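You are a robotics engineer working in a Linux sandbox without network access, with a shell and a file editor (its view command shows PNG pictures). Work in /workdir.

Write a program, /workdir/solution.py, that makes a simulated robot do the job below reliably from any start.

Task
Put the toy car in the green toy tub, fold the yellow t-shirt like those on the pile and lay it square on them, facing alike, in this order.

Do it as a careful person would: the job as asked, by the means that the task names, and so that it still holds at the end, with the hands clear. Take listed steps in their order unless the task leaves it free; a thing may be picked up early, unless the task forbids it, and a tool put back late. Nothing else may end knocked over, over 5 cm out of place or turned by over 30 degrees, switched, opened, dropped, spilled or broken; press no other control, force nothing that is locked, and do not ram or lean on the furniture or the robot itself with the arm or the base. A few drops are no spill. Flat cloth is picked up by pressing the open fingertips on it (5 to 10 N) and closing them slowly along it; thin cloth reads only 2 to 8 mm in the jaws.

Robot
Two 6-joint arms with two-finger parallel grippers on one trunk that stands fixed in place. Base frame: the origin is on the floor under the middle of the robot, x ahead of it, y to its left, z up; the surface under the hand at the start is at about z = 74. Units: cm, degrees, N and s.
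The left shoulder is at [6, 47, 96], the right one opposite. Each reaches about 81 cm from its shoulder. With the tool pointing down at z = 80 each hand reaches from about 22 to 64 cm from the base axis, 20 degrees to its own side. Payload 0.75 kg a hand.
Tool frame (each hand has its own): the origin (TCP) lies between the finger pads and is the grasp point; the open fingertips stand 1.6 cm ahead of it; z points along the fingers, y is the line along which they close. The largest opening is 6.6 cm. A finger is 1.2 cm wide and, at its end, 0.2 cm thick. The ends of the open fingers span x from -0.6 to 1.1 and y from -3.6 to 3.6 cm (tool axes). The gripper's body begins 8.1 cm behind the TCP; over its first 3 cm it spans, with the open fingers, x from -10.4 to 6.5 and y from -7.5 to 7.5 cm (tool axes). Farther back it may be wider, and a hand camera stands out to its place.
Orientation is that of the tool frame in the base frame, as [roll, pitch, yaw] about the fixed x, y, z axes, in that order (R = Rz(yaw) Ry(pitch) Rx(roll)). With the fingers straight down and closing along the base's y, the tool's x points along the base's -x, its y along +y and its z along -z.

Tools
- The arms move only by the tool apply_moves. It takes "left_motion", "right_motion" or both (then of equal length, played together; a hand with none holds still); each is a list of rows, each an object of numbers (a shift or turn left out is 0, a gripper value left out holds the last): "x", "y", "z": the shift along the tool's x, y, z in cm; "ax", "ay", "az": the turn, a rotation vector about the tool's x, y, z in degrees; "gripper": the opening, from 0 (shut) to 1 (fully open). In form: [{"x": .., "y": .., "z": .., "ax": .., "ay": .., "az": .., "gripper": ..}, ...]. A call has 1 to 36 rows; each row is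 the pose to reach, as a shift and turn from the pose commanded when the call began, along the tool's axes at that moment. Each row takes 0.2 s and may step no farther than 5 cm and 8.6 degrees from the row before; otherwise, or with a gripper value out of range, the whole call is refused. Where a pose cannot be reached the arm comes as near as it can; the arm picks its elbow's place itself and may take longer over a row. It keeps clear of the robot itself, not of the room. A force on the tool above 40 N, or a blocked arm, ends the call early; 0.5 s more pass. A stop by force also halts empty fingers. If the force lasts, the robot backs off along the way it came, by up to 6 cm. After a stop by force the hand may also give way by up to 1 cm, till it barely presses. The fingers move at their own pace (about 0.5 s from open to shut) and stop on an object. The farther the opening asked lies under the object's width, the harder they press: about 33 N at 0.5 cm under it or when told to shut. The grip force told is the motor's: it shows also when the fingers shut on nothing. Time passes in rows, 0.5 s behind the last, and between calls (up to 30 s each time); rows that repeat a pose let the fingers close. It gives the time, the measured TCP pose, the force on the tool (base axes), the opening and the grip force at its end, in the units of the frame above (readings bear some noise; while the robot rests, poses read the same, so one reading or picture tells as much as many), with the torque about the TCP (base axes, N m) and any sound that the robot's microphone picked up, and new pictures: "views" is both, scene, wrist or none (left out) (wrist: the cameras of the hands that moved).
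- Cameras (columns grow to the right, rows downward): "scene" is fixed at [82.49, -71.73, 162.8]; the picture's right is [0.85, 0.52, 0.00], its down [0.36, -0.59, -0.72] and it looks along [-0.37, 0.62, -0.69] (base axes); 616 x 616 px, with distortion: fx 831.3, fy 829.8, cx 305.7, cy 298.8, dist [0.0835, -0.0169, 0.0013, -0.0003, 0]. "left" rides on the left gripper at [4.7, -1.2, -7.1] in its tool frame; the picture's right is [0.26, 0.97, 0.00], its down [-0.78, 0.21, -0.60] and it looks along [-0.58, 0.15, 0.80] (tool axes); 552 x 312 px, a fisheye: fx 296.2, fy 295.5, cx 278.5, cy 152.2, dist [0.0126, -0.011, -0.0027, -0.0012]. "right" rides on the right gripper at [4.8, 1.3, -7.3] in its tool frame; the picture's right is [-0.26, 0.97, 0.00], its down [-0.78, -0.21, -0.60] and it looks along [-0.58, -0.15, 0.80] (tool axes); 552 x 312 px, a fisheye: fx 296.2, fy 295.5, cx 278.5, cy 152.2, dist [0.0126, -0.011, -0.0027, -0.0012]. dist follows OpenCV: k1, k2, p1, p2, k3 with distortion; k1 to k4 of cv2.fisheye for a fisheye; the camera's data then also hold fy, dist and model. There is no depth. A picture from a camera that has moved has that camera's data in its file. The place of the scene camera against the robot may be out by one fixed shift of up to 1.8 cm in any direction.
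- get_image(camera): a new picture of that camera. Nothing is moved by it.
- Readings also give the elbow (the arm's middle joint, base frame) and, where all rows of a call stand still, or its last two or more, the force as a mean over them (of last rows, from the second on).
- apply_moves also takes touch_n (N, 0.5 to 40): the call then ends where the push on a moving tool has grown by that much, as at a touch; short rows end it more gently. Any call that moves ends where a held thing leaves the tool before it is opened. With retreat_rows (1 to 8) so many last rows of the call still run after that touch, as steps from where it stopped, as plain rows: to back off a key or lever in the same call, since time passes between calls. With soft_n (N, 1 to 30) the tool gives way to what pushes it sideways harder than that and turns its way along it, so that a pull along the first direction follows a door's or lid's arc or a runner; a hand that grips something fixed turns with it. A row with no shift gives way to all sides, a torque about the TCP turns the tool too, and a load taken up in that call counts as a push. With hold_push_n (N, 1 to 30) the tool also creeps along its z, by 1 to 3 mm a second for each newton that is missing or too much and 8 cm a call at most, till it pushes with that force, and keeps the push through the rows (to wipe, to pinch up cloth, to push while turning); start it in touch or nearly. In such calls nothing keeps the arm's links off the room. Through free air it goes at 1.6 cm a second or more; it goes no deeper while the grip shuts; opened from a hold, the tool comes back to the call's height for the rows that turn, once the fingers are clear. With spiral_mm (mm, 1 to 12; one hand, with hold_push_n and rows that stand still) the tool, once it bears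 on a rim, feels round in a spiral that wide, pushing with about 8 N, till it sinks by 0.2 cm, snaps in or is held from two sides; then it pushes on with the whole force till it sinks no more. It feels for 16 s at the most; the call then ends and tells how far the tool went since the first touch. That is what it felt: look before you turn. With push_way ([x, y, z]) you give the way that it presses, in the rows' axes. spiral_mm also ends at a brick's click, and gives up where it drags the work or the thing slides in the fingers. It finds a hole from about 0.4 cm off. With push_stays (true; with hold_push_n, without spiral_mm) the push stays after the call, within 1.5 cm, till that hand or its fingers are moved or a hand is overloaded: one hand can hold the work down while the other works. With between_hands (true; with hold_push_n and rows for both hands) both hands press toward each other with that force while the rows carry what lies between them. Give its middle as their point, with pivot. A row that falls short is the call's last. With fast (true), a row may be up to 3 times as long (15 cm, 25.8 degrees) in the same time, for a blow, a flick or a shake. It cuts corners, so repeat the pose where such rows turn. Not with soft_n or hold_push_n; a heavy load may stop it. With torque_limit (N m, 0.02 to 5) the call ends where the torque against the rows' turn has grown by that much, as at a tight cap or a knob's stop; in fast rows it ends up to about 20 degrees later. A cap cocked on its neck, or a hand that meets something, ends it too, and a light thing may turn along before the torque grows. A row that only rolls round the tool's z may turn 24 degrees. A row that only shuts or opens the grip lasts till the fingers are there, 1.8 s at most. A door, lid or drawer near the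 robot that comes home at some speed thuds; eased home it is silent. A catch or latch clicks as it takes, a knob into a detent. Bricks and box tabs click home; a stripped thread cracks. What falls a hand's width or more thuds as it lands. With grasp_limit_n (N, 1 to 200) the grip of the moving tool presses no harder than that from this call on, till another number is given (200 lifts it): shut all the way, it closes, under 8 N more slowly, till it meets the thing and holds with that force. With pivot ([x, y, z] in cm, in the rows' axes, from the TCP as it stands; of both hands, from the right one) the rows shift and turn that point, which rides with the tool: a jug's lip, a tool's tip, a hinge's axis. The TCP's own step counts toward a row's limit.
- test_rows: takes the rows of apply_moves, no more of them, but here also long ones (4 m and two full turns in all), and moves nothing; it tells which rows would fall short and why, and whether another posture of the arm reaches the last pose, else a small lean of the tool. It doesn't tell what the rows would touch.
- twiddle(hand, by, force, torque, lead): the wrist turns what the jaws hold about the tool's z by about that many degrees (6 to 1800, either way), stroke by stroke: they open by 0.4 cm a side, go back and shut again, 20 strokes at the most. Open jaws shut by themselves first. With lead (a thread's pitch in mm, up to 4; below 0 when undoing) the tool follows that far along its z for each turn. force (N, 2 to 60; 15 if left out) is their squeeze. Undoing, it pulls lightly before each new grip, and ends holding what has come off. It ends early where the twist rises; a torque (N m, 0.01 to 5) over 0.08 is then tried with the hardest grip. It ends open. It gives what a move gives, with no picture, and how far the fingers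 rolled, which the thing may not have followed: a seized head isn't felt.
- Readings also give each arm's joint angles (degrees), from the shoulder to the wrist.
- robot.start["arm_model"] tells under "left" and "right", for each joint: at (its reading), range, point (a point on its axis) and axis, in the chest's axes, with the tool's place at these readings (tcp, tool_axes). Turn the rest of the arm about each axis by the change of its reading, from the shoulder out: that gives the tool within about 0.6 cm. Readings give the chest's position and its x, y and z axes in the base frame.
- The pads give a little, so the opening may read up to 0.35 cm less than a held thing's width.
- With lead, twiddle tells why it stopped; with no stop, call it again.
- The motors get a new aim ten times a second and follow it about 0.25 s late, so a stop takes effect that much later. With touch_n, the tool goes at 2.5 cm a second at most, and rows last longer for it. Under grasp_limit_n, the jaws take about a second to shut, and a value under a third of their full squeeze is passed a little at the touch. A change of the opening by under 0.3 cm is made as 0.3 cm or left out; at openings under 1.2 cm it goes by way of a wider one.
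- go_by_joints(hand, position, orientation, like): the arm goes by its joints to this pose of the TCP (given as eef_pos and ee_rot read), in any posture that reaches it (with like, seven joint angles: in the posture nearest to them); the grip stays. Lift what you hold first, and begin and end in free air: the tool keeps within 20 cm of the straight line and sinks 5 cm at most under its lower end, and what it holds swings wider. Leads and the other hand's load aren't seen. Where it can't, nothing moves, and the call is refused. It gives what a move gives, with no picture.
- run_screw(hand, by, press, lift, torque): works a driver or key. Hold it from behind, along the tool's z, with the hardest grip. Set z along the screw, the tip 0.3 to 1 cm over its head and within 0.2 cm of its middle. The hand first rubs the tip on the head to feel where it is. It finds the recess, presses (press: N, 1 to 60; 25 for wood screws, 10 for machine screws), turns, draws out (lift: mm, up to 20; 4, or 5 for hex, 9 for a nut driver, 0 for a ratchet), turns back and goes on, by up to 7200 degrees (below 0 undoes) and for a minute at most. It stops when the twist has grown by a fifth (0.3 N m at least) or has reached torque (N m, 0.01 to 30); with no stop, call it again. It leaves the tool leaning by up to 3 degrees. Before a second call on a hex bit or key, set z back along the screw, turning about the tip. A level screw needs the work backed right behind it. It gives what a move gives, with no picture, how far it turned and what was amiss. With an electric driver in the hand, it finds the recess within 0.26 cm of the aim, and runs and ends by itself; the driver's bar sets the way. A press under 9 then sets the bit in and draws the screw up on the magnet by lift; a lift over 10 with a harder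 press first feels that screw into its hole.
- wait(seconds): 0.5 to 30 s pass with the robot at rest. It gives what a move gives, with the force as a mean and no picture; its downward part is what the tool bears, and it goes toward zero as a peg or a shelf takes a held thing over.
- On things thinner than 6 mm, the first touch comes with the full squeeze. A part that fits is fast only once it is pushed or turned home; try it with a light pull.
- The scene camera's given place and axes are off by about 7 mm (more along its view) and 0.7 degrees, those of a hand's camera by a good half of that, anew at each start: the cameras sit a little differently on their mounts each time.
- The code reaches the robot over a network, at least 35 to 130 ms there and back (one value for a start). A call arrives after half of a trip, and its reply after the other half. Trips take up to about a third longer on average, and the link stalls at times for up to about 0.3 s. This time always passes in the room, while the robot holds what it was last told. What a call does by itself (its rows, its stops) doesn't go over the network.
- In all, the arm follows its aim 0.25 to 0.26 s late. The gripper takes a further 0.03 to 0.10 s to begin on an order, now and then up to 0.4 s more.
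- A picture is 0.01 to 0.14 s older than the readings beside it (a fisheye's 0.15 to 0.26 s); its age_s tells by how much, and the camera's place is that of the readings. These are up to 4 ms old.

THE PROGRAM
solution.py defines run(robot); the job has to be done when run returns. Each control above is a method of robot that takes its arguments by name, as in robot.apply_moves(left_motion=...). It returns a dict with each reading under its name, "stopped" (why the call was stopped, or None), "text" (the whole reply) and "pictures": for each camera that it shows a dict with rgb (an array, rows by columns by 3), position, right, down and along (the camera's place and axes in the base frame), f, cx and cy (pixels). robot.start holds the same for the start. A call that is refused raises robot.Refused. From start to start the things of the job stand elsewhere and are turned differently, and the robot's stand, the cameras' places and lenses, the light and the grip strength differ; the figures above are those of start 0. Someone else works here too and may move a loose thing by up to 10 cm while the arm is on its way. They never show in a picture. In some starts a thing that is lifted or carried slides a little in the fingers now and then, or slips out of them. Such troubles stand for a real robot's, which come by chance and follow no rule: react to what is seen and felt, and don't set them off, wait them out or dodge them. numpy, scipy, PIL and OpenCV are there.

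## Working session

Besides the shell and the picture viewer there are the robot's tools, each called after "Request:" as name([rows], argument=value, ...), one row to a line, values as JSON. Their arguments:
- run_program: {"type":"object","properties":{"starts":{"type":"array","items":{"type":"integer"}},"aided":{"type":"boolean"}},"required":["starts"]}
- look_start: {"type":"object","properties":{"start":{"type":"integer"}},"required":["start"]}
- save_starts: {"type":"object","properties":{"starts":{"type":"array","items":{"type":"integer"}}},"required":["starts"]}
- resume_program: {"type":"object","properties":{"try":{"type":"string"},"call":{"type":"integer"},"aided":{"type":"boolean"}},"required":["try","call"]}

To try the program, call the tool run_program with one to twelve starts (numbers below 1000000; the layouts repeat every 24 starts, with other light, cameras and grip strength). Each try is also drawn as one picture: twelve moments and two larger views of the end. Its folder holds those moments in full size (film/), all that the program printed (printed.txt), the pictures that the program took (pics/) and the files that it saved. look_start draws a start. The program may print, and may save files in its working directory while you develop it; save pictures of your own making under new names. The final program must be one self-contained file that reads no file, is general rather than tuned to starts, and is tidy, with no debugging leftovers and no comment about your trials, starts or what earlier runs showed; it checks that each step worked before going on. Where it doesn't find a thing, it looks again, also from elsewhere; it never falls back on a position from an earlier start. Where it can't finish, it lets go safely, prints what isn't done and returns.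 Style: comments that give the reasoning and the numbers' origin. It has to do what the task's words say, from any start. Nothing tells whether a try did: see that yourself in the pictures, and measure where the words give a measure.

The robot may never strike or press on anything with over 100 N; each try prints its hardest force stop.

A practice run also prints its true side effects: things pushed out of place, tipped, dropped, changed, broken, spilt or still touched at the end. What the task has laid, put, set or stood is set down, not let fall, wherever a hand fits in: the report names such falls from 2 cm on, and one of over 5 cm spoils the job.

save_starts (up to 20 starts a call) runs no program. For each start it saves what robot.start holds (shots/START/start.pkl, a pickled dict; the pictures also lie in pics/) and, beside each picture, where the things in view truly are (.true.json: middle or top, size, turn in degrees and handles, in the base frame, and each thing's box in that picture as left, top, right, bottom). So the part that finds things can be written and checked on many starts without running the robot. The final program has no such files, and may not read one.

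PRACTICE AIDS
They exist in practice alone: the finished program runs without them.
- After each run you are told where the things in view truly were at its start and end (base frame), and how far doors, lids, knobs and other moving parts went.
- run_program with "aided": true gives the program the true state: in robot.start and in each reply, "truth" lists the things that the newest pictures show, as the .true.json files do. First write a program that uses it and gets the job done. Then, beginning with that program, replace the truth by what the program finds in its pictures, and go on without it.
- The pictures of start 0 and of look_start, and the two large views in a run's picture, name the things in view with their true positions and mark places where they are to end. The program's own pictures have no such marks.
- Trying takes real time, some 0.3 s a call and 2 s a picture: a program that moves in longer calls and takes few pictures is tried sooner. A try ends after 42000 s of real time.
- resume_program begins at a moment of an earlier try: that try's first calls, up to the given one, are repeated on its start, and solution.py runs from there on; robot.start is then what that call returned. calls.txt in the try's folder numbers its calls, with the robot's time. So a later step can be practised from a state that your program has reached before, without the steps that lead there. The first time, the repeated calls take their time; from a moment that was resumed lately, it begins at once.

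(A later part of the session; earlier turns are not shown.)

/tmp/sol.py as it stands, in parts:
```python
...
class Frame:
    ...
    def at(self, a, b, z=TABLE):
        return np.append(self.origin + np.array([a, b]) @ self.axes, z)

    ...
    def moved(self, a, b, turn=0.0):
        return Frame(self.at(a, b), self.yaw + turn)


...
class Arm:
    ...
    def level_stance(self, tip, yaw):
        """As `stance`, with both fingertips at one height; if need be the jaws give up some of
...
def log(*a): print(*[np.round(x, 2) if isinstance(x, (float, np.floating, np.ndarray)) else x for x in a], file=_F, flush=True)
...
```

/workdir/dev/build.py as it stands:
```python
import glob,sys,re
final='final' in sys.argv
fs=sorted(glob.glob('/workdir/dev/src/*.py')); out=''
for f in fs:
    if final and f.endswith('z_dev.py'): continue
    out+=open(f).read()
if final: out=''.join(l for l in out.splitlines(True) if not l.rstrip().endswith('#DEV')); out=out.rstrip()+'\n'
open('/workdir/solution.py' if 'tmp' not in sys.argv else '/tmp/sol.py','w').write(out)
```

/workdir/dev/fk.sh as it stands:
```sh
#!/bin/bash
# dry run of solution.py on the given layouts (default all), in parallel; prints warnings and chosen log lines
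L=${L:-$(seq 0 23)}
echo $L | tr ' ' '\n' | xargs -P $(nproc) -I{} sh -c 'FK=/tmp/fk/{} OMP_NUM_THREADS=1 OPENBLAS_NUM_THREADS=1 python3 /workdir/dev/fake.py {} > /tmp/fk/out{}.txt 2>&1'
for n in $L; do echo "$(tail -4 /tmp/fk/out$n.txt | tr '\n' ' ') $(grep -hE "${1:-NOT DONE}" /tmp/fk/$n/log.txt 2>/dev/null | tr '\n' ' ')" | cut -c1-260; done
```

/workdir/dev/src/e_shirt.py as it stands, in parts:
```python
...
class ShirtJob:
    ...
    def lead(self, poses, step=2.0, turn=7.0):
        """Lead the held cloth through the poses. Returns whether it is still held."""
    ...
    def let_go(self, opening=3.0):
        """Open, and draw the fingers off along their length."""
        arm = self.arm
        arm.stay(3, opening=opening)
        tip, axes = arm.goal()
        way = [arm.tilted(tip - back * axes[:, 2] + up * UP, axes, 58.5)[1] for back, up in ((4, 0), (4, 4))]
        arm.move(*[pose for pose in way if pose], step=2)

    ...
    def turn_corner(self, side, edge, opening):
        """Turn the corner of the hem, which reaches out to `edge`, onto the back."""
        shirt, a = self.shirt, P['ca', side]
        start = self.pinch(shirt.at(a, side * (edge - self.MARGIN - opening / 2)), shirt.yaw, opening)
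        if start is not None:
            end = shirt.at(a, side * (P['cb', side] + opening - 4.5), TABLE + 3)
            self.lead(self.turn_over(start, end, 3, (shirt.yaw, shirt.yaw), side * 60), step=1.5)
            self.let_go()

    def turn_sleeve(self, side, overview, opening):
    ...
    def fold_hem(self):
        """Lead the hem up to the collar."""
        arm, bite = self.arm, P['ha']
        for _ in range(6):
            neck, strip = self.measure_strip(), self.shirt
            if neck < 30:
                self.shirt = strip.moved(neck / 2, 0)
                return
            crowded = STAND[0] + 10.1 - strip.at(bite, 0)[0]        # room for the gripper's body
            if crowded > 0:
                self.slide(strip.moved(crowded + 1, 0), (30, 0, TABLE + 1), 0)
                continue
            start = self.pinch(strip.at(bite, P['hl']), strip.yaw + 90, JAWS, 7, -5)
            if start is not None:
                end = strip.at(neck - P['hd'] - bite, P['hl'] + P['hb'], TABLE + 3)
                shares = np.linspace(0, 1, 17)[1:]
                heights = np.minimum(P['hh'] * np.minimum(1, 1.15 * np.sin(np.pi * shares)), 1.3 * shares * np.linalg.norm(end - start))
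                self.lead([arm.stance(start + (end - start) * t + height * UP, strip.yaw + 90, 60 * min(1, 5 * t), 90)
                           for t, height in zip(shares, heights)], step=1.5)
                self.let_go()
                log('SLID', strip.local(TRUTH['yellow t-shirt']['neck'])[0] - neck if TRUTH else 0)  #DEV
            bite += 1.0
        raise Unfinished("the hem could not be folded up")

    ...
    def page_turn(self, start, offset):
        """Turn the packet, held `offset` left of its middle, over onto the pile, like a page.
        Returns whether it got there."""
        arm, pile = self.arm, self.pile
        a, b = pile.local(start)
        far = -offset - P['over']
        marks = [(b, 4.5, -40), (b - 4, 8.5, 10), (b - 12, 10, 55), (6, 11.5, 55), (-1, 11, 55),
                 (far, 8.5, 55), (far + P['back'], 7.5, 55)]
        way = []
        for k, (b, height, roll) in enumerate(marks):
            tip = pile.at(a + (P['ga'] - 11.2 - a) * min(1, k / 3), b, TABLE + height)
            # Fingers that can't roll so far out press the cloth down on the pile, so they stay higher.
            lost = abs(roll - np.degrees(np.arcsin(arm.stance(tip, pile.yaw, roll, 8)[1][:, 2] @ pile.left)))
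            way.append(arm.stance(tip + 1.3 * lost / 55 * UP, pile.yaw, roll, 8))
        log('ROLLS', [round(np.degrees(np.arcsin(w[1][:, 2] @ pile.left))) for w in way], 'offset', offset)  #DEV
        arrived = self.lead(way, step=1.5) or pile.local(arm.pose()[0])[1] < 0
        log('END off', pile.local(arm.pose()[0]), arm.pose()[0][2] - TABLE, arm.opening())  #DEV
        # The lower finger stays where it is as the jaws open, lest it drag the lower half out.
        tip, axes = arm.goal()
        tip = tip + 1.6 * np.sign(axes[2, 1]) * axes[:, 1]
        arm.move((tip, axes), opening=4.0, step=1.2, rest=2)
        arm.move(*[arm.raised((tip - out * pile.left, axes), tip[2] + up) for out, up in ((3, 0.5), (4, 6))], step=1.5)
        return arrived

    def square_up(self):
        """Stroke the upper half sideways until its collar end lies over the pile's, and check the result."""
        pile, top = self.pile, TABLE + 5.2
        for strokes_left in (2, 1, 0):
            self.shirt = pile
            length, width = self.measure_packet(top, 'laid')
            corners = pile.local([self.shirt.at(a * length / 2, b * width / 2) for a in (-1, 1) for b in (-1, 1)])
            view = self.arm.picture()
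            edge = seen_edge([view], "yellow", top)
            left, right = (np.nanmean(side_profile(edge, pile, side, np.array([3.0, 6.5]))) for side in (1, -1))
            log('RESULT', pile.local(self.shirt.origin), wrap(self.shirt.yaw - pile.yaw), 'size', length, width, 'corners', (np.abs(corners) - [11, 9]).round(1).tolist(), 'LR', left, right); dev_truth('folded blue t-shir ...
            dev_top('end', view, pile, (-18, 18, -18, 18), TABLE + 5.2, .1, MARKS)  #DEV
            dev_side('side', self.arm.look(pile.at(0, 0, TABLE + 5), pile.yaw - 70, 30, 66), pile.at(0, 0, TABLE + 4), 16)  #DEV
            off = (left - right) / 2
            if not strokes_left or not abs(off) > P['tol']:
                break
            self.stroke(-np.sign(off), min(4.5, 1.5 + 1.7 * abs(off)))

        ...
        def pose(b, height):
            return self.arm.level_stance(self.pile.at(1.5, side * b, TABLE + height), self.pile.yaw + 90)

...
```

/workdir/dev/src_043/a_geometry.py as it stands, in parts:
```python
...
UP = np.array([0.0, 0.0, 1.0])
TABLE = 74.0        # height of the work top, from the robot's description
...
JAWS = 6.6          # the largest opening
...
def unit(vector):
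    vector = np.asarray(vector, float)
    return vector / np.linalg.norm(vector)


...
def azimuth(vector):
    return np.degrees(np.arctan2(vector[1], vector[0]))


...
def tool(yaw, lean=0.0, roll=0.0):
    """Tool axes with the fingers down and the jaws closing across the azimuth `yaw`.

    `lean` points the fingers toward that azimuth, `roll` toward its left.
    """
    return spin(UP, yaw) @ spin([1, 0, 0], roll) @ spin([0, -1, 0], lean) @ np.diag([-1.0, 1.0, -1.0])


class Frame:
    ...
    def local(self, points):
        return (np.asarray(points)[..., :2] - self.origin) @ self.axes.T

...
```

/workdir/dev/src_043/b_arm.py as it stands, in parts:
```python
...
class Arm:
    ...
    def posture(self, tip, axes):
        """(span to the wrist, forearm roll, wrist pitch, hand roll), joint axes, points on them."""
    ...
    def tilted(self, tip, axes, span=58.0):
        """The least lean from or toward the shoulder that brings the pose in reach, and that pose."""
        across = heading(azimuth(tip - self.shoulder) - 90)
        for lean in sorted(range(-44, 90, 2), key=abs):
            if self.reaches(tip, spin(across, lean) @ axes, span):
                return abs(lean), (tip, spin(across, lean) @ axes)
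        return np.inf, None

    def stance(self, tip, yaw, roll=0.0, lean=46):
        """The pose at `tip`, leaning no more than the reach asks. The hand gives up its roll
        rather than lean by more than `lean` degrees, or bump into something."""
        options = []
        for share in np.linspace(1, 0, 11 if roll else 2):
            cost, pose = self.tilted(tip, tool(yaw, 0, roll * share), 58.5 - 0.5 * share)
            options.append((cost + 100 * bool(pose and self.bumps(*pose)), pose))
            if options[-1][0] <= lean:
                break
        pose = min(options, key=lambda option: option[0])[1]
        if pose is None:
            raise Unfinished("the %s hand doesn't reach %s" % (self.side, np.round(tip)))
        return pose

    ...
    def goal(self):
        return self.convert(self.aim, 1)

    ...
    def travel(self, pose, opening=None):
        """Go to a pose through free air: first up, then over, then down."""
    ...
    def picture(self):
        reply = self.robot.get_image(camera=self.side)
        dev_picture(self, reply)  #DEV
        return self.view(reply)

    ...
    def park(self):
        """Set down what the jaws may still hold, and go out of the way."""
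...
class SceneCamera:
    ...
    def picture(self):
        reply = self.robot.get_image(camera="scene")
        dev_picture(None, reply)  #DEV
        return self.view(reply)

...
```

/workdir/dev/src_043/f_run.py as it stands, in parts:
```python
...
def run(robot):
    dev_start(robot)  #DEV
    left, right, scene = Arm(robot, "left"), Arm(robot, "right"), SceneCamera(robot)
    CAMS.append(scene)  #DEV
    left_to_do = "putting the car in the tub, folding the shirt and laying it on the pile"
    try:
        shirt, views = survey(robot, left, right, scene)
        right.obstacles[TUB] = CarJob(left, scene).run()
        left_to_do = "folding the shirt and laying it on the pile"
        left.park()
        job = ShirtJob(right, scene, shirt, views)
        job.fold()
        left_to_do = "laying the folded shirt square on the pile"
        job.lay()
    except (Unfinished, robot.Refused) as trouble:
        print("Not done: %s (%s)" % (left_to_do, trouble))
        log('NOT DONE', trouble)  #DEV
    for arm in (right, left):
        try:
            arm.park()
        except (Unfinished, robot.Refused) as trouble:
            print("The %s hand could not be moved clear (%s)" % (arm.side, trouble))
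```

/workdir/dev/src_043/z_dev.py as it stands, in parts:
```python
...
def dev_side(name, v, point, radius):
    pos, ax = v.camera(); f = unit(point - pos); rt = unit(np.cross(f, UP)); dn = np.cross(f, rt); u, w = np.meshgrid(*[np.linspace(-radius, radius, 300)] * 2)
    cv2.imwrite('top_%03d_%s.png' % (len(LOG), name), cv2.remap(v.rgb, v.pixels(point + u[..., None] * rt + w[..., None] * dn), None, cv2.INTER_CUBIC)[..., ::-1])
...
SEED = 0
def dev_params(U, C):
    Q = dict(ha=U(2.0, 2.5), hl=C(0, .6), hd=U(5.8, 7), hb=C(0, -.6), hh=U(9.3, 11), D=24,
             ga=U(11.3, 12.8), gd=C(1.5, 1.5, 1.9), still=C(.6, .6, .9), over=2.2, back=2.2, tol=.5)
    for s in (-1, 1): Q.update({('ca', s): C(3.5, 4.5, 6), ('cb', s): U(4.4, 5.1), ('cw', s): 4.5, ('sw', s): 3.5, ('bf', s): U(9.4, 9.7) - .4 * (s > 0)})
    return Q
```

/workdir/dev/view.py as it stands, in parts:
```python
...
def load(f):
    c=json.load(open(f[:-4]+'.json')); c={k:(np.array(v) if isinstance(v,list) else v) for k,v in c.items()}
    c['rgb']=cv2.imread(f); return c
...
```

View /workdir/dev/s.jpg

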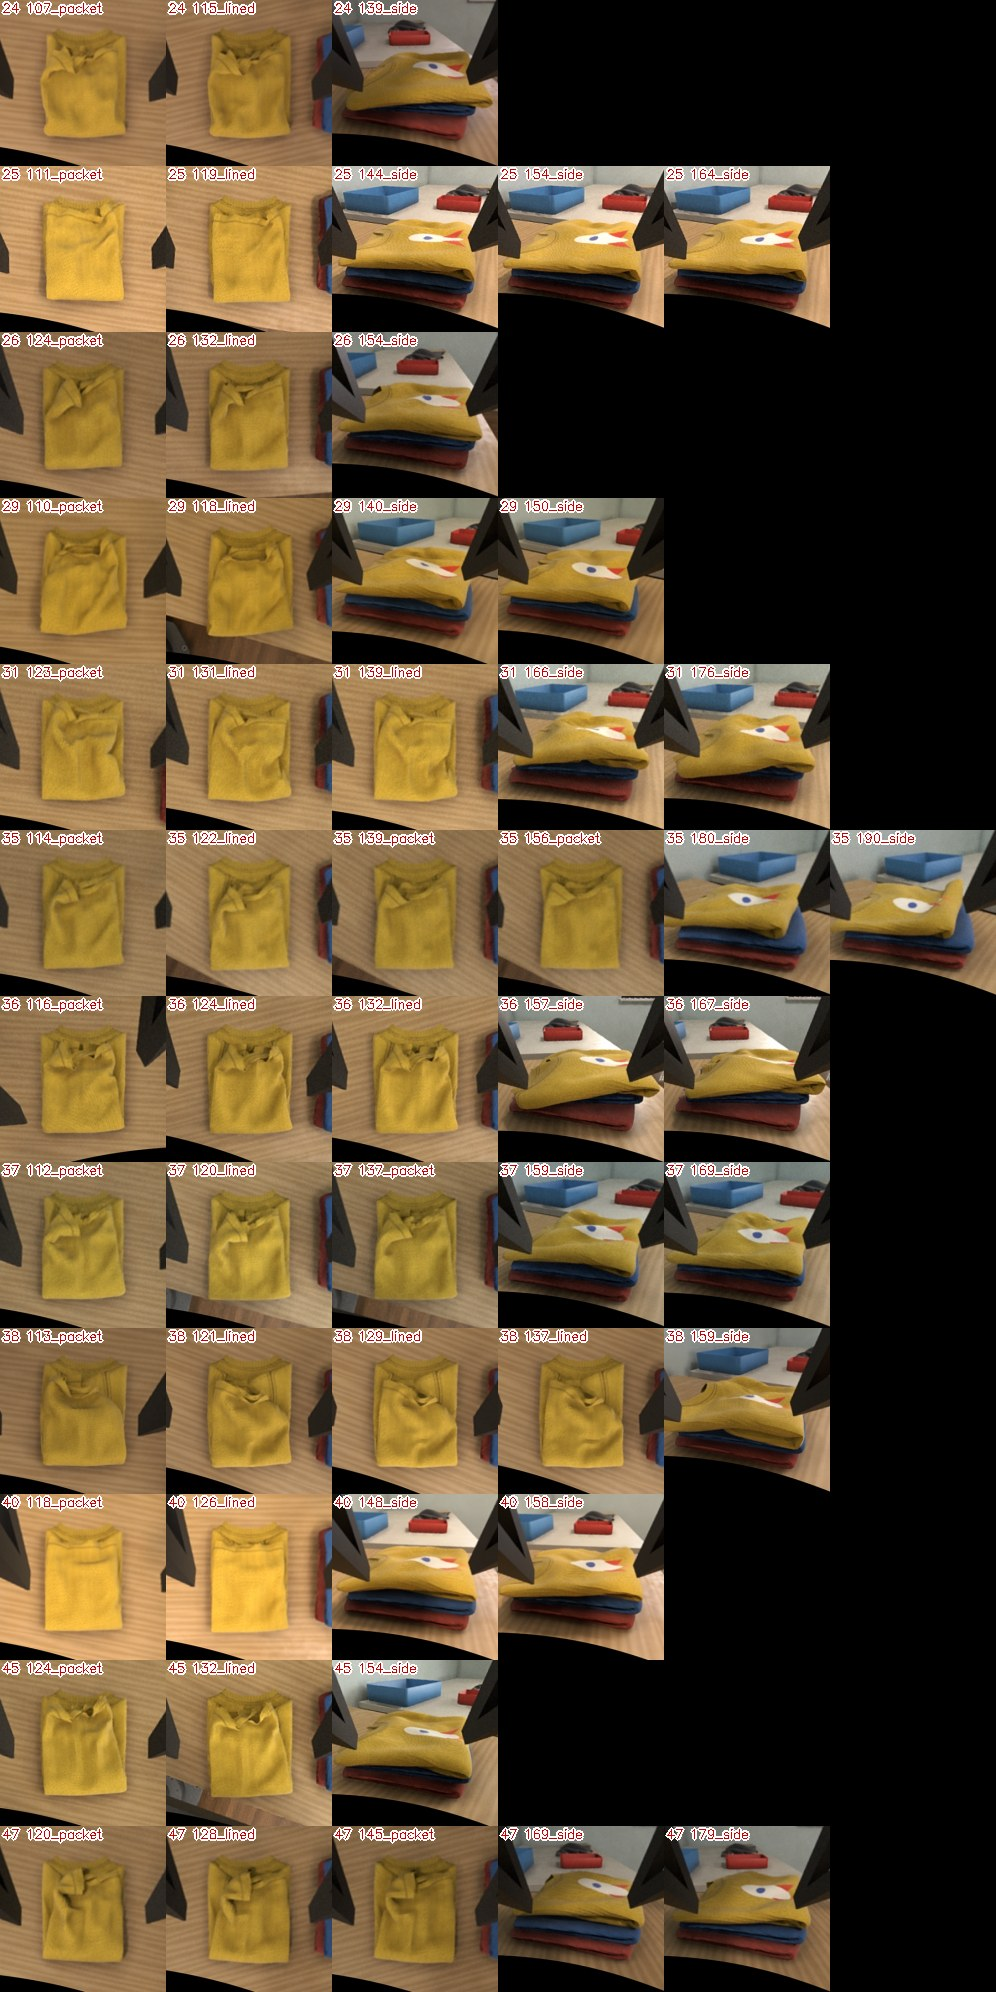

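```bash
cd /workdir
python3 dev/build.py tmp; mkdir -p /tmp/an && cd /tmp/an && python3 - <<'EOF'
import glob,re,ast,pickle,numpy as np
g={}; exec(open('/tmp/sol.py').read(),g)
class R: start=pickle.load(open('/workdir/shots/0/start.pkl','rb'))
ears={'039':{0:0,1:0,2:2,3:1,5:1,6:1,7:0,11:0,12:2,17:0,22:0},'043':{24:1,25:0,26:1,29:-1,31:1,35:1,36:1,37:1,38:-1,40:0,45:.5,47:2}}
for run in ears:
  for s,e in ears[run].items():
    L=open(f'/workdir/runs/{run}_start{s}/log.txt').read().split('\n'); G=lambda k:[l[len(k):].strip() for l in L if l.startswith(k)]
    N=lambda l:[float(x) for x in re.findall(r'-?\d+\.?\d*|nan',l)]
    P=ast.literal_eval(G('PARAMS')[0]); arm=g['Arm'](R,'right'); arm.fault=np.array(N(re.search(r'CALIB \[[^\]]*\] \[([^\]]*)\]','\n'.join(L))[1]))
    i=max(k for k,l in enumerate(L) if l.startswith('LINE')); pk=N([l for l in L[:i] if l.startswith('PACKET')][-1]); F=g['Frame'](pk[:2],pk[2]).moved(P['ga']-pk[3]/2,pk[4]/2)
    roll=-55 if run=='043' else -50
    tip,ax=arm.level_stance(F.at(0,-.8,77.3),F.yaw,roll); lean=np.degrees(np.arcsin(ax[:,2]@F.ahead)); yaw=np.degrees(np.arctan2(ax[:,1]@F.ahead,abs(ax[:,1]@F.left)))
    r=N(G('RESULT')[0]); pr=[N(l) for l in G('PROFILE')]; right=[p for p in pr if p[0]<0][-1][1:4]; left=[p for p in pr if p[0]>0][-1][1:4]
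    st=[N(l) for l in G('STRIP') if N(l)[3]>30][-1]; k=[j for j,l in enumerate(L) if l.startswith('SLID')][0]; op=[l for l in L[:k] if l.startswith('PINCH')][-1].split()[1]
    print(run,'%2d'%s,'lean %3.0f yaw %2.0f rot %5.1f'%(lean,yaw,r[2]),'| ear %4s'%e,'op',op,'ha %.1f hl %.1f hb %4.1f hh %4.1f'%(P['ha'],P.get('hl',0),P['hb'],P['hh']),'w',st[4:7],'ca',P['ca',-1],P['ca',1],'cb %.1f %.1f'%(P['cb',-1],P['cb',1]),'at %.0f %.0f %.0f'%tuple(st[:3]))
EOF
```

```text
039  0 lean  16 yaw -0 rot   7.0 | ear    0 op 0.62 ha 2.4 hl 0.0 hb  0.0 hh  9.3 w [14.0, 14.8, 15.6] ca 3.5 6 cb 4.9 4.6 at 28 -28 5
039  1 lean  -0 yaw  0 rot   2.5 | ear    0 op 0.48 ha 1.8 hl 0.0 hb -0.8 hh  9.4 w [15.7, 16.5, 17.1] ca 4.5 4.5 cb 5.1 4.7 at 31 -30 1
039  2 lean   0 yaw -0 rot  -1.5 | ear    2 op 0.38 ha 1.9 hl 0.0 hb -0.8 hh  8.3 w [15.0, 16.1, 17.0] ca 3.5 4.5 cb 4.9 4.8 at 27 -29 8
039  3 lean  -0 yaw -0 rot  -1.5 | ear    1 op 0.58 ha 1.8 hl 0.0 hb -0.8 hh  8.1 w [14.1, 15.5, 16.4] ca 3.5 4.5 cb 5.0 4.5 at 27 -27 10
039  5 lean  -0 yaw  0 rot  -7.0 | ear    1 op 0.51 ha 2.1 hl 0.0 hb -0.8 hh  9.2 w [15.1, 15.8, 16.4] ca 4.5 6 cb 4.4 4.5 at 34 -33 7
039  6 lean  -0 yaw  0 rot  -2.0 | ear    1 op 0.62 ha 1.9 hl 0.0 hb  0.0 hh  7.1 w [14.0, 14.8, 15.8] ca 6 3.5 cb 4.5 4.5 at 34 -31 6
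039  7 lean  12 yaw -0 rot   2.0 | ear    0 op 0.49 ha 2.0 hl 0.0 hb -0.8 hh  9.5 w [15.9, 16.4, 17.4] ca 4.5 6 cb 5.1 4.9 at 34 -33 3
039 11 lean  -0 yaw  0 rot  -1.0 | ear    0 op 0.72 ha 2.3 hl 0.0 hb -0.8 hh  9.0 w [15.4, 15.9, 16.5] ca 4.5 6 cb 4.9 4.9 at 27 -32 4
039 12 lean  30 yaw  0 rot   7.5 | ear    2 op 0.42 ha 1.6 hl 0.0 hb  0.0 hh  6.9 w [15.5, 16.0, 16.6] ca 4.5 6 cb 4.7 5.1 at 27 -18 4
039 17 lean   0 yaw  0 rot  -2.0 | ear    0 op 0.61 ha 1.6 hl 0.0 hb -0.8 hh  8.8 w [14.0, 15.0, 15.9] ca 6 4.5 cb 4.6 4.5 at 31 -29 10
039 22 lean   0 yaw -0 rot   2.0 | ear    0 op 0.64 ha 1.6 hl 0.0 hb -0.8 hh  6.9 w [14.1, 14.9, 16.0] ca 6 6 cb 4.4 5.0 at 28 -27 4
043 24 lean  14 yaw  0 rot   9.0 | ear    1 op 0.49 ha 2.3 hl 0.0 hb  0.0 hh 10.2 w [15.3, 16.3, 16.8] ca 6 3.5 cb 4.8 4.6 at 28 -26 3
043 25 lean  -0 yaw -0 rot  -1.5 | ear    0 op 0.48 ha 2.5 hl 0.0 hb  0.0 hh 10.5 w [15.5, 16.1, 16.6] ca 6 6 cb 4.6 4.7 at 33 -30 3
043 26 lean  -0 yaw -0 rot   1.0 | ear    1 op 0.65 ha 2.2 hl 0.0 hb  0.0 hh  9.4 w [15.6, 16.2, 16.8] ca 6 4.5 cb 5.0 4.7 at 27 -30 8
043 29 lean   0 yaw -0 rot  -3.0 | ear   -1 op 0.5 ha 2.1 hl 0.6 hb  0.0 hh  9.8 w [14.8, 16.2, 17.5] ca 6 4.5 cb 4.5 5.1 at 33 -30 -0
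043 31 lean  16 yaw -0 rot   4.0 | ear    1 op 0.62 ha 2.1 hl 0.6 hb  0.0 hh 10.5 w [15.6, 16.3, 17.5] ca 3.5 4.5 cb 4.4 5.0 at 33 -31 1
043 35 lean  -0 yaw -0 rot  -5.5 | ear    1 op 0.5 ha 2.5 hl 0.0 hb -0.6 hh  9.8 w [14.9, 16.5, 17.1] ca 4.5 4.5 cb 5.1 4.7 at 27 -33 6
043 36 lean  34 yaw -12 rot  13.0 | ear    1 op 0.51 ha 2.2 hl 0.6 hb  0.0 hh 10.6 w [14.4, 15.6, 16.4] ca 6 4.5 cb 4.6 4.8 at 26 -16 3
043 37 lean   0 yaw -0 rot  -9.5 | ear    1 op 0.55 ha 2.2 hl 0.0 hb  0.0 hh 10.0 w [14.9, 16.1, 17.1] ca 3.5 6 cb 4.5 4.5 at 27 -28 7
043 38 lean   0 yaw -0 rot  -4.0 | ear   -1 op 0.45 ha 2.5 hl 0.6 hb  0.0 hh 10.3 w [15.7, 16.5, 17.3] ca 3.5 6 cb 5.1 4.9 at 33 -32 5
043 40 lean   0 yaw -0 rot   0.0 | ear    0 op 0.65 ha 2.5 hl 0.6 hb  0.0 hh  9.7 w [15.1, 15.8, 16.5] ca 3.5 3.5 cb 4.5 4.5 at 27 -32 7
043 45 lean  -0 yaw -0 rot  -2.0 | ear  0.5 op 0.7 ha 2.3 hl 0.0 hb  0.0 hh 10.7 w [15.4, 16.2, 17.2] ca 6 4.5 cb 4.7 4.7 at 26 -21 8
043 47 lean   2 yaw  0 rot   1.5 | ear    2 op 0.61 ha 2.5 hl 0.6 hb -0.6 hh  9.5 w [14.6, 15.8, 16.5] ca 6 3.5 cb 4.5 5.0 at 27 -29 9
```

```bash
cd /workdir && python3 - <<'EOF'
def sub(path, old, new):
    s=open(path).read(); assert s.count(old)==1,(path,old[:60],s.count(old)); open(path,'w').write(s.replace(old,new))
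B='dev/src/b_arm.py'; E='dev/src/e_shirt.py'; Z='dev/src/z_dev.py'; F='dev/src/f_run.py'
sub(B,'''    def stance(self, tip, yaw, roll=0.0, lean=46):
        """The pose at `tip`, leaning no more than the reach asks. The hand gives up its roll
        rather than lean by more than `lean` degrees, or bump into something."""
''','''    def stance(self, tip, yaw, roll=0.0, lean=0.0, most=46):
        """The pose at `tip`, tilted no more than the reach asks. The hand gives up its roll
        rather than tilt by more than `most` degrees, or bump into something."""
''')
sub(B,'tool(yaw, 0, roll * share), 58.5','tool(yaw, lean, roll * share), 58.5')
sub(B,'if options[-1][0] <= lean:','if options[-1][0] <= most:')
s=open(E).read()
i=s.index('                end = strip.at(neck - P'); j=s.index("                self.let_go()\n                log('SLID'")
s=s[:i]+'''                a, goal = strip.local(start)[0], neck - P['hd'] - bite
                span, high = goal + P['ho'] - a, P['hh']
                way = []
                for t in np.linspace(0, 1, 17)[1:]:
                    height = 0.3 + (P['hz'] - 0.3) * t + min(high * min(1, P['hs'] * np.sin(np.pi * t)), P['hu'] * t * span)
                    way.append(arm.stance(strip.at(a + span * t, 0, TABLE + height), strip.yaw + 90, P['hr'] * min(1, 5 * t), most=90))
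                if P['ho']:
                    way.append(arm.stance(strip.at(goal, 0, TABLE + 3), strip.yaw + 90, P['hr'], most=90))
                dev_watch(strip)  #DEV
                for k0, k1 in ((0, 5), (5, 9), (9, 13), (13, 16), (16, 17)):  #DEV
                    if way[k0:k1]: self.lead(way[k0:k1], step=1.5); dev_hem(strip)  #DEV
'''+s[j:]
s=s.replace("strip.at(bite, P['hl'])","strip.at(bite, 0)")
s=s.replace('''                log('SLID',''','''                ARMS[0].park()  #DEV
                log('SLID',''')
s=s.replace('''        a, b = pile.local(start)
        far = -offset''','''        a, b = pile.local(start)
        # A lean that the reach asked for is kept, or the packet would be twisted in its plane.
        lean = np.degrees(np.arcsin(arm.goal()[1][:, 2] @ pile.ahead))
        far = -offset''')
s=s.replace('''arm.stance(tip, pile.yaw, roll, 8)[1][:, 2] @ pile.left)))''','''arm.stance(tip, pile.yaw, roll, lean, 8)[1][:, 0] * 0 @ UP + np.cross(arm.stance(tip, pile.yaw, roll, lean, 8)[1][:, 1], pile.ahead) @ -pile.left * -1)))''') if False else s
old=s[s.index("            lost = abs(roll"):s.index("        log('ROLLS'")]
s=s.replace(old,'''            lost = abs(roll - np.degrees(np.arcsin(arm.stance(tip, pile.yaw, roll, lean, 8)[1][2, 1])))
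            way.append(arm.stance(tip + 1.3 * lost / 55 * UP, pile.yaw, roll, lean, 8))
''')
s=s.replace("[round(np.degrees(np.arcsin(w[1][:, 2] @ pile.left))) for w in way], 'offset'","[round(np.degrees(np.arcsin(w[1][2, 1]))) for w in way], 'lean', lean, 'offset'")
s=s.replace("if not strokes_left or not abs(off) > P['tol']:","if not strokes_left or not off > P['tol']:")
open(E,'w').write(s)
sub(F,"CAMS.append(scene)  #DEV","CAMS.append(scene); ARMS.append(left)  #DEV")
s=open(Z).read(); i=s.index('def dev_params')
open(Z,'w').write(s[:i]+'''ARMS = []
def dev_watch(strip):
    left = ARMS[0]; where = strip.at(18, 30, 89); f = unit(strip.at(24, 0, 79) - where); sight = unit(-left.lens); off = np.degrees(np.arctan2(-sight[0], sight[2]))
    left.travel(left.tilted(where, tool(azimuth(f), np.degrees(np.arccos(-f[2])) - off))[1], opening=JAWS)
def dev_hem(strip):
    dev_side('hem', ARMS[0].picture(), strip.at(strip.local(RIGHT[0].pose()[0])[0] - 2, 0, 80), 13)
RIGHT = []
def dev_params(U, C):
    Q = dict(ha=2.2, hd=6.2, D=22, ga=U(10.6, 11.4), gd=1.5, still=.7, over=1.5, back=2.2, tol=1.0)
    Q.update(C(dict(V=0, hh=9.5, ho=0, hz=3, hs=1.15, hu=1.3, hr=80), dict(V=1, hh=9, ho=2.5, hz=5.5, hs=1.15, hu=1.1, hr=60),
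               dict(V=2, hh=13, ho=1.5, hz=5, hs=1.3, hu=1.0, hr=70), dict(V=3, hh=6.5, ho=3, hz=7, hs=1.3, hu=1.1, hr=80)))
    for s in (-1, 1): Q.update({('ca', s): 6 if s > 0 else 5, ('cb', s): 4.7, ('cw', s): 4.5, ('sw', s): 3.5, ('bf', s): 9.55 - .4 * (s > 0)})
    return Q
''')
sub(F,"ARMS.append(left)  #DEV","ARMS.append(left); RIGHT.append(right)  #DEV")
EOF
python3 dev/build.py && dev/fk.sh 'NOT DONE|ROLLS'
```

```text
0 t 240 stage 6  ROLLS [-40, 10, 55, 55, 55, 55, 55] lean 12.82 offset 6.7 
1 t 255 stage 6  ROLLS [-40, 10, 55, 55, 55, 35, 42] lean -0.0 offset 6.69 
2 t 241 stage 6  ROLLS [-40, 10, 55, 55, 55, 55, 55] lean -0.0 offset 6.7 
3 t 263 stage 6  ROLLS [-40, 10, 55, 55, 52, 30, 38] lean 0.41 offset 6.7 
4 t 264 stage 6  ROLLS [-40, 10, 55, 55, 55, 55, 55] lean 10.0 offset 6.7 
5 t 257 stage 6  ROLLS [-40, 10, 55, 55, 41, 19, 27] lean 0.0 offset 6.7 
6 t 258 stage 6  ROLLS [-40, 10, 55, 50, 28, 7, 13] lean 0.41 offset 6.69 
7 t 250 stage 6  ROLLS [-40, 10, 55, 55, 55, 46, 51] lean 10.41 offset 6.68 
8 t 256 stage 6  ROLLS [-40, 10, 55, 55, 55, 55, 55] lean -0.41 offset 6.69 
9 t 241 stage 6  ROLLS [-40, 10, 55, 55, 55, 55, 55] lean 2.0 offset 6.7 
10 t 258 stage 6  ROLLS [-40, 10, 55, 55, 55, 52, 55] lean 0.41 offset 6.7 
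11 t 258 stage 6  ROLLS [-40, 10, 55, 44, 22, 4, 9] lean -0.41 offset 6.69 
  !! reach right 247 [12, 13, 14, 15] [ 47. -30.  84.] [ 33. -52.   8. 101.] 12 t 271 stage 6  ROLLS [-40, 10, 55, 55, 55, 55, 55] lean 29.15 offset 6.67 
13 t 256 stage 6  ROLLS [-40, 10, 55, 55, 55, 50, 55] lean -0.82 offset 6.7 
14 t 262 stage 6  ROLLS [-40, 10, 55, 55, 53, 29, 39] lean -0.0 offset 6.7 
15 t 253 stage 6  ROLLS [-40, 10, 55, 55, 55, 55, 55] lean 0.41 offset 6.69 
16 t 253 stage 6  ROLLS [-40, 10, 55, 55, 55, 55, 55] lean 0.82 offset 6.71 
17 t 254 stage 6  ROLLS [-40, 10, 55, 55, 46, 24, 31] lean 0.41 offset 6.7 
18 t 257 stage 6  ROLLS [-40, 10, 55, 55, 55, 55, 55] lean 0.0 offset 6.7 
19 t 269 stage 6  ROLLS [-40, 10, 55, 55, 55, 55, 55] lean -0.0 offset 6.7 
20 t 252 stage 6  ROLLS [-40, 10, 55, 55, 55, 55, 55] lean -0.0 offset 6.71 
21 t 270 stage 6  ROLLS [-40, 10, 55, 55, 55, 55, 55] lean 0.0 offset 6.7 
22 t 248 stage 6  ROLLS [-40, 10, 55, 55, 34, 16, 22] lean 0.0 offset 6.7 
23 t 254 stage 6  ROLLS [-40, 10, 55, 55, 55, 55, 55] lean 4.0 offset 6.69 
```

```bash
cd /workdir && python3 - <<'EOF'
p='dev/src/e_shirt.py'; s=open(p).read()
s=s.replace('''        lean = np.degrees(np.arcsin(arm.goal()[1][:, 2] @ pile.ahead))
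''','''        # Over 20 degrees of it would lead the wrist through its stretched posture.
        lean = min(20.0, np.degrees(np.arcsin(arm.goal()[1][:, 2] @ pile.ahead)))
''')
open(p,'w').write(s)
EOF
python3 dev/build.py && L="12 0 7" dev/fk.sh 'NOT DONE|ROLLS'; cp -r dev/src dev/src_044
```

```text
12 t 271 stage 6  ROLLS [-40, 10, 55, 55, 55, 55, 55] lean 20.0 offset 6.67 
0 t 240 stage 6  ROLLS [-40, 10, 55, 55, 55, 55, 55] lean 12.82 offset 6.7 
7 t 250 stage 6  ROLLS [-40, 10, 55, 55, 55, 46, 51] lean 10.41 offset 6.68 
```

Request:
run_program(starts=[48,50,51,53,54,55,59,60,61,62,66,71], aided=true)

```text
start 48: the program ran to its end; ended at 278 s after 157 calls; force stops 0; side effects: none; picture: runs/044_start48/film.png
truly, at the start (base frame, cm): toy car middle [36.4, 4.7, 76.2], turned 9.0 degrees; toy tub top [56.8, 14.3, 74.4], turned -116.0 degrees; yellow t-shirt middle [53.1, -23.9, 74.2], its own corners (two of the hem, then the upper outer ends) [[32.2, -43.3, 74.2], [28.1, -10.2, 74.2], [61.4, 2.5, 74.3], [67.6, -47.6, 74.3]], the middle of its top edge [73.2, -21.5, 74.2], 100% lying open; green toy tub middle [56.8, 14.3, 76.2], turned -116.0 degrees
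truly, at the end (base frame, cm): toy car middle [56.3, 14.8, 76.6], turned 62.0 degrees; toy tub top [56.8, 14.3, 74.4], turned -116.0 degrees; yellow t-shirt middle [46.4, -66.3, 79.8], its own corners (two of the hem, then the upper outer ends) [[56.4, -66.7, 79.0], [55.8, -69.7, 78.3], [50.3, -61.2, 79.8], [50.0, -69.8, 81.1]], the middle of its top edge [56.9, -67.9, 79.4], 24% lying open; folded blue t-shirt middle [47.9, -66.8, 77.1], turned -109.0 degrees; folded red t-shirt middle [48.8, -66.6, 75.0], turned -111.0 degrees; green toy tub middle [56.8, 14.3, 76.2], turned -116.0 degrees

start 50: the program ran to its end; ended at 292 s after 157 calls; force stops 0; side effects: none; picture: runs/044_start50/film.png
truly, at the start (base frame, cm): toy car middle [34.1, 5.4, 76.2], turned 75.0 degrees; toy tub top [47.3, 14.6, 74.4], turned -100.0 degrees; yellow t-shirt middle [49.2, -24.7, 74.2], its own corners (two of the hem, then the upper outer ends) [[28.9, -44.7, 74.2], [23.8, -11.8, 74.2], [56.7, 2.0, 74.3], [64.5, -47.9, 74.3]], the middle of its top edge [69.2, -21.6, 74.2], 100% lying open; green toy tub middle [47.3, 14.6, 76.2], turned -100.0 degrees
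truly, at the end (base frame, cm): toy car middle [47.5, 14.3, 76.6], turned 82.0 degrees; toy tub top [47.3, 14.6, 74.4], turned -100.0 degrees; yellow t-shirt middle [35.1, -67.3, 79.9], its own corners (two of the hem, then the upper outer ends) [[33.9, -67.4, 78.9], [41.7, -68.0, 78.3], [39.9, -63.1, 80.2], [39.1, -72.5, 81.2]], the middle of its top edge [45.4, -67.4, 78.6], 24% lying open; green toy tub middle [47.3, 14.6, 76.2], turned -100.0 degrees; folded blue t-shirt middle [37.0, -67.7, 77.1], turned -96.0 degrees; folded red t-shirt middle [38.0, -68.0, 75.0], turned -99.0 degrees

start 51: the program ran to its end; ended at 325 s after 169 calls; force stops 0; side effects: none; picture: runs/044_start51/film.png
truly, at the start (base frame, cm): toy car middle [22.9, -3.1, 76.2], turned -28.0 degrees; toy tub top [43.2, 8.4, 74.4], turned -88.0 degrees; yellow t-shirt middle [48.1, -23.9, 74.2], its own corners (two of the hem, then the upper outer ends) [[27.2, -43.3, 74.2], [23.1, -10.2, 74.2], [56.4, 2.5, 74.3], [62.6, -47.6, 74.3]], the middle of its top edge [68.2, -21.5, 74.2], 100% lying open; green toy tub middle [43.2, 8.4, 76.2], turned -88.0 degrees
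truly, at the end (base frame, cm): toy car middle [43.4, 8.4, 76.6], turned -86.0 degrees; toy tub top [43.2, 8.4, 74.4], turned -88.0 degrees; yellow t-shirt middle [43.8, -66.8, 79.7], its own corners (two of the hem, then the upper outer ends) [[53.2, -66.3, 78.8], [51.6, -68.3, 79.8], [46.6, -62.5, 79.3], [49.2, -65.0, 79.6]], the middle of its top edge [53.8, -62.2, 78.6], 27% lying open; folded blue t-shirt middle [44.7, -66.3, 77.1], turned -72.0 degrees; folded red t-shirt middle [45.7, -65.2, 75.0], turned -75.0 degrees; green toy tub middle [43.2, 8.4, 76.2], turned -88.0 degrees

start 53: the program ran to its end; ended at 329 s after 177 calls; force stops 0; side effects: none; picture: runs/044_start53/film.png
truly, at the start (base frame, cm): toy car middle [46.3, 12.7, 76.2], turned -65.0 degrees; toy tub top [64.2, 23.8, 74.4], turned -94.0 degrees; yellow t-shirt middle [58.1, -18.9, 74.2], its own corners (two of the hem, then the upper outer ends) [[37.2, -38.3, 74.2], [33.1, -5.2, 74.2], [66.4, 7.6, 74.3], [72.6, -42.5, 74.3]], the middle of its top edge [78.2, -16.4, 74.2], 100% lying open; green toy tub middle [64.2, 23.8, 76.2], turned -94.0 degrees
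truly, at the end (base frame, cm): toy car middle [63.3, 24.0, 76.6], turned -77.0 degrees; toy tub top [63.4, 23.9, 74.4], turned -91.0 degrees; yellow t-shirt middle [49.1, -63.5, 79.8], its own corners (two of the hem, then the upper outer ends) [[58.8, -57.8, 78.8], [57.1, -63.4, 80.2], [50.2, -57.9, 79.6], [54.3, -63.2, 80.7]], the middle of its top edge [58.5, -59.0, 79.7], 26% lying open; folded blue t-shirt middle [50.6, -63.3, 77.1], turned -72.0 degrees; folded red t-shirt middle [51.5, -62.2, 75.0], turned -75.0 degrees; green toy tub middle [63.4, 23.9, 76.2], turned -91.0 degrees

start 54: the program ran to its end; ended at 318 s after 173 calls; force stops 0; side effects: none; picture: runs/044_start54/film.png
truly, at the start (base frame, cm): toy car middle [37.2, 13.2, 76.2], turned 60.0 degrees; toy tub top [49.0, -1.8, 74.4], turned -93.0 degrees; yellow t-shirt middle [58.8, -28.1, 74.2], its own corners (two of the hem, then the upper outer ends) [[37.8, -47.4, 74.2], [33.8, -14.4, 74.2], [67.2, -1.7, 74.3], [73.2, -51.8, 74.3]], the middle of its top edge [78.9, -25.7, 74.2], 100% lying open; green toy tub middle [49.0, -1.8, 76.2], turned -93.0 degrees
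truly, at the end (base frame, cm): toy car middle [48.8, -1.7, 76.6], turned 88.0 degrees; toy tub top [48.8, -1.7, 74.4], turned -92.0 degrees; yellow t-shirt middle [50.0, -73.1, 79.8], its own corners (two of the hem, then the upper outer ends) [[59.9, -68.4, 78.6], [56.3, -72.5, 79.5], [52.9, -68.4, 80.2], [55.4, -72.2, 79.9]], the middle of its top edge [60.6, -70.8, 78.8], 26% lying open

start 55: the program ran to its end; ended at 295 s after 167 calls; force stops 0; side effects: none; picture: runs/044_start55/film.png
truly, at the start (base frame, cm): toy car middle [36.6, 20.1, 76.2], turned 141.0 degrees; toy tub top [49.7, 20.3, 74.4], turned -97.0 degrees; yellow t-shirt middle [58.1, -18.9, 74.2], its own corners (two of the hem, then the upper outer ends) [[37.2, -38.3, 74.2], [33.1, -5.2, 74.2], [66.4, 7.5, 74.3], [72.6, -42.6, 74.3]], the middle of its top edge [78.2, -16.5, 74.2], 100% lying open; green toy tub middle [49.7, 20.3, 76.2], turned -97.0 degrees
truly, at the end (base frame, cm): toy car middle [49.7, 19.6, 76.6], turned -97.0 degrees; toy tub top [49.7, 20.3, 74.4], turned -97.0 degrees; yellow t-shirt middle [56.7, -56.0, 79.8], its own corners (two of the hem, then the upper outer ends) [[66.0, -52.6, 79.1], [64.7, -57.9, 78.3], [60.2, -52.1, 79.5], [61.7, -59.0, 81.1]], the middle of its top edge [66.6, -54.4, 78.6], 25% lying open; green toy tub middle [49.7, 20.3, 76.2], turned -97.0 degrees; folded blue t-shirt middle [58.2, -56.0, 77.1], turned -85.0 degrees; folded red t-shirt middle [59.5, -55.3, 75.0], turned -88.0 degrees

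start 59: the program ran to its end; ended at 360 s after 199 calls; force stops 0; side effects: none; picture: runs/044_start59/film.png
truly, at the start (base frame, cm): toy car middle [41.1, -6.3, 76.2], turned 83.0 degrees; toy tub top [55.3, 9.3, 74.4], turned -56.0 degrees; yellow t-shirt middle [47.3, -30.1, 74.2], its own corners (two of the hem, then the upper outer ends) [[26.1, -49.2, 74.2], [22.5, -16.0, 74.2], [56.1, -3.8, 74.3], [61.4, -54.0, 74.3]], the middle of its top edge [67.5, -28.0, 74.2], 100% lying open; green toy tub middle [55.3, 9.3, 76.2], turned -56.0 degrees
truly, at the end (base frame, cm): toy car middle [54.9, 9.0, 76.6], turned 124.0 degrees; toy tub top [55.3, 9.4, 74.4], turned -56.0 degrees; yellow t-shirt middle [36.6, -54.3, 75.3], its own corners (two of the hem, then the upper outer ends) [[42.0, -48.9, 75.1], [43.4, -47.6, 74.8], [42.8, -57.4, 75.6], [39.2, -48.3, 74.6]], the middle of its top edge [47.2, -48.8, 74.2], 27% lying open; green toy tub middle [55.3, 9.4, 76.2], turned -56.0 degrees
Not done: laying the folded shirt square on the pile (the folded shirt could not be taken up)

start 60: the program ran to its end; ended at 347 s after 178 calls; force stops 0; side effects: none; picture: runs/044_start60/film.png
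truly, at the start (base frame, cm): toy car middle [36.8, 17.9, 76.2], turned -102.0 degrees; toy tub top [49.9, 28.8, 74.4], turned -71.0 degrees; yellow t-shirt middle [48.1, -13.9, 74.2], its own corners (two of the hem, then the upper outer ends) [[27.2, -33.3, 74.2], [23.1, -0.2, 74.2], [56.4, 12.5, 74.3], [62.6, -37.6, 74.3]], the middle of its top edge [68.2, -11.5, 74.2], 100% lying open; green toy tub middle [49.9, 28.8, 76.2], turned -71.0 degrees; folded blue t-shirt middle [40.0, -51.6, 77.1], turned -111.0 degrees
truly, at the end (base frame, cm): toy car middle [50.2, 28.6, 76.6], turned -70.0 degrees; toy tub top [49.9, 28.8, 74.4], turned -71.0 degrees; yellow t-shirt middle [37.4, -50.5, 79.6], its own corners (two of the hem, then the upper outer ends) [[44.6, -53.1, 78.7], [46.0, -53.8, 78.3], [41.1, -46.6, 79.2], [40.3, -55.3, 80.9]], the middle of its top edge [47.5, -53.0, 79.7], 23% lying open; folded blue t-shirt middle [39.7, -54.3, 77.1], turned -96.0 degrees; folded red t-shirt middle [40.9, -51.3, 75.0], turned -114.0 degrees; green toy tub middle [49.9, 28.8, 76.2], turned -71.0 degrees

start 61: the program ran to its end; ended at 326 s after 175 calls; force stops 0; side effects: none; picture: runs/044_start61/film.png
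truly, at the start (base frame, cm): toy car middle [36.4, 13.4, 76.2], turned 7.0 degrees; toy tub top [49.7, 11.8, 74.4], turned -99.0 degrees; yellow t-shirt middle [48.1, -23.9, 74.2], its own corners (two of the hem, then the upper outer ends) [[27.2, -43.3, 74.2], [23.1, -10.2, 74.2], [56.4, 2.5, 74.3], [62.6, -47.6, 74.3]], the middle of its top edge [68.2, -21.5, 74.2], 100% lying open; green toy tub middle [49.7, 11.8, 76.2], turned -99.0 degrees; folded blue t-shirt middle [41.8, -63.9, 77.1], turned -75.0 degrees; folded red t-shirt middle [42.8, -62.7, 75.0], turned -78.0 degrees
truly, at the end (base frame, cm): toy car middle [49.7, 11.6, 76.6], turned 81.0 degrees; toy tub top [49.7, 11.8, 74.4], turned -99.0 degrees; yellow t-shirt middle [40.4, -64.7, 79.6], its own corners (two of the hem, then the upper outer ends) [[50.1, -60.3, 78.8], [47.8, -65.9, 78.3], [42.4, -59.4, 79.7], [45.3, -66.7, 80.8]], the middle of its top edge [50.2, -60.5, 79.2], 26% lying open; folded red t-shirt middle [42.8, -62.7, 75.0], turned -78.0 degrees; folded blue t-shirt middle [42.4, -65.1, 77.1], turned -69.0 degrees; green toy tub middle [49.7, 11.8, 76.2], turned -99.0 degrees

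start 62: the program ran to its end; ended at 326 s after 166 calls; force stops 0; side effects: none; picture: runs/044_start62/film.png
truly, at the start (base frame, cm): toy car middle [33.0, 9.9, 76.2], turned 150.0 degrees; toy tub top [46.3, 10.5, 74.4], turned -102.0 degrees; yellow t-shirt middle [58.0, -24.0, 74.2], its own corners (two of the hem, then the upper outer ends) [[36.9, -43.2, 74.2], [33.1, -10.1, 74.2], [66.5, 2.4, 74.3], [72.3, -47.8, 74.3]], the middle of its top edge [78.2, -21.7, 74.2], 100% lying open; green toy tub middle [46.3, 10.5, 76.2], turned -102.0 degrees
truly, at the end (base frame, cm): toy car middle [46.4, 10.4, 76.6], turned 77.0 degrees; toy tub top [46.3, 10.5, 74.4], turned -102.0 degrees; yellow t-shirt middle [49.1, -62.2, 79.7], its own corners (two of the hem, then the upper outer ends) [[57.9, -62.1, 78.5], [58.7, -63.6, 78.3], [50.9, -59.0, 79.1], [53.7, -61.7, 79.8]], the middle of its top edge [59.2, -59.2, 79.2], 26% lying open; folded blue t-shirt middle [50.9, -62.4, 77.1], turned -76.0 degrees; folded red t-shirt middle [51.7, -60.6, 75.0], turned -80.0 degrees; green toy tub middle [46.3, 10.5, 76.2], turned -102.0 degrees

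start 66: the program ran to its end; ended at 338 s after 185 calls; force stops 0; side effects: none; picture: runs/044_start66/film.png
truly, at the start (base frame, cm): toy car middle [37.7, 12.3, 76.2], turned -46.0 degrees; toy tub top [61.2, 23.3, 74.4], turned -62.0 degrees; yellow t-shirt middle [53.1, -18.9, 74.2], its own corners (two of the hem, then the upper outer ends) [[32.2, -38.3, 74.2], [28.1, -5.2, 74.2], [61.4, 7.5, 74.3], [67.6, -42.6, 74.3]], the middle of its top edge [73.2, -16.5, 74.2], 100% lying open; green toy tub middle [61.2, 23.3, 76.2], turned -62.0 degrees
truly, at the end (base frame, cm): toy car middle [61.5, 22.9, 76.6], turned 118.0 degrees; toy tub top [61.2, 23.3, 74.4], turned -62.0 degrees; yellow t-shirt middle [40.5, -59.7, 80.0], its own corners (two of the hem, then the upper outer ends) [[47.1, -52.8, 78.3], [43.0, -64.1, 78.3], [41.8, -54.1, 79.9], [45.1, -59.4, 80.9]], the middle of its top edge [49.4, -57.0, 79.8], 23% lying open; folded blue t-shirt middle [42.4, -60.2, 77.1], turned -77.0 degrees; folded red t-shirt middle [43.4, -58.9, 75.0], turned -79.0 degrees; green toy tub middle [61.2, 23.3, 76.2], turned -62.0 degrees

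start 71: the program ran to its end; ended at 310 s after 165 calls; force stops 0; side effects: none; picture: runs/044_start71/film.png
truly, at the start (base frame, cm): toy car middle [34.0, 2.9, 76.2], turned 119.0 degrees; toy tub top [49.0, 14.5, 74.4], turned -65.0 degrees; yellow t-shirt middle [47.6, -24.0, 74.2], its own corners (two of the hem, then the upper outer ends) [[27.6, -44.3, 74.2], [22.0, -11.5, 74.2], [54.6, 2.9, 74.3], [63.2, -46.9, 74.3]], the middle of its top edge [67.6, -20.5, 74.2], 100% lying open; green toy tub middle [49.0, 14.5, 76.2], turned -65.0 degrees
truly, at the end (base frame, cm): toy car middle [49.4, 14.2, 76.6], turned -64.0 degrees; toy tub top [49.0, 14.5, 74.4], turned -65.0 degrees; yellow t-shirt middle [40.9, -67.0, 79.7], its own corners (two of the hem, then the upper outer ends) [[51.4, -67.3, 78.3], [51.2, -72.5, 78.8], [44.7, -63.9, 79.1], [43.2, -70.5, 80.8]], the middle of its top edge [50.1, -69.3, 80.8], 25% lying open; green toy tub middle [49.0, 14.5, 76.2], turned -65.0 degrees; folded blue t-shirt middle [42.2, -67.8, 77.1], turned -111.0 degrees; folded red t-shirt middle [43.1, -67.5, 75.0], turned -113.0 degrees
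```

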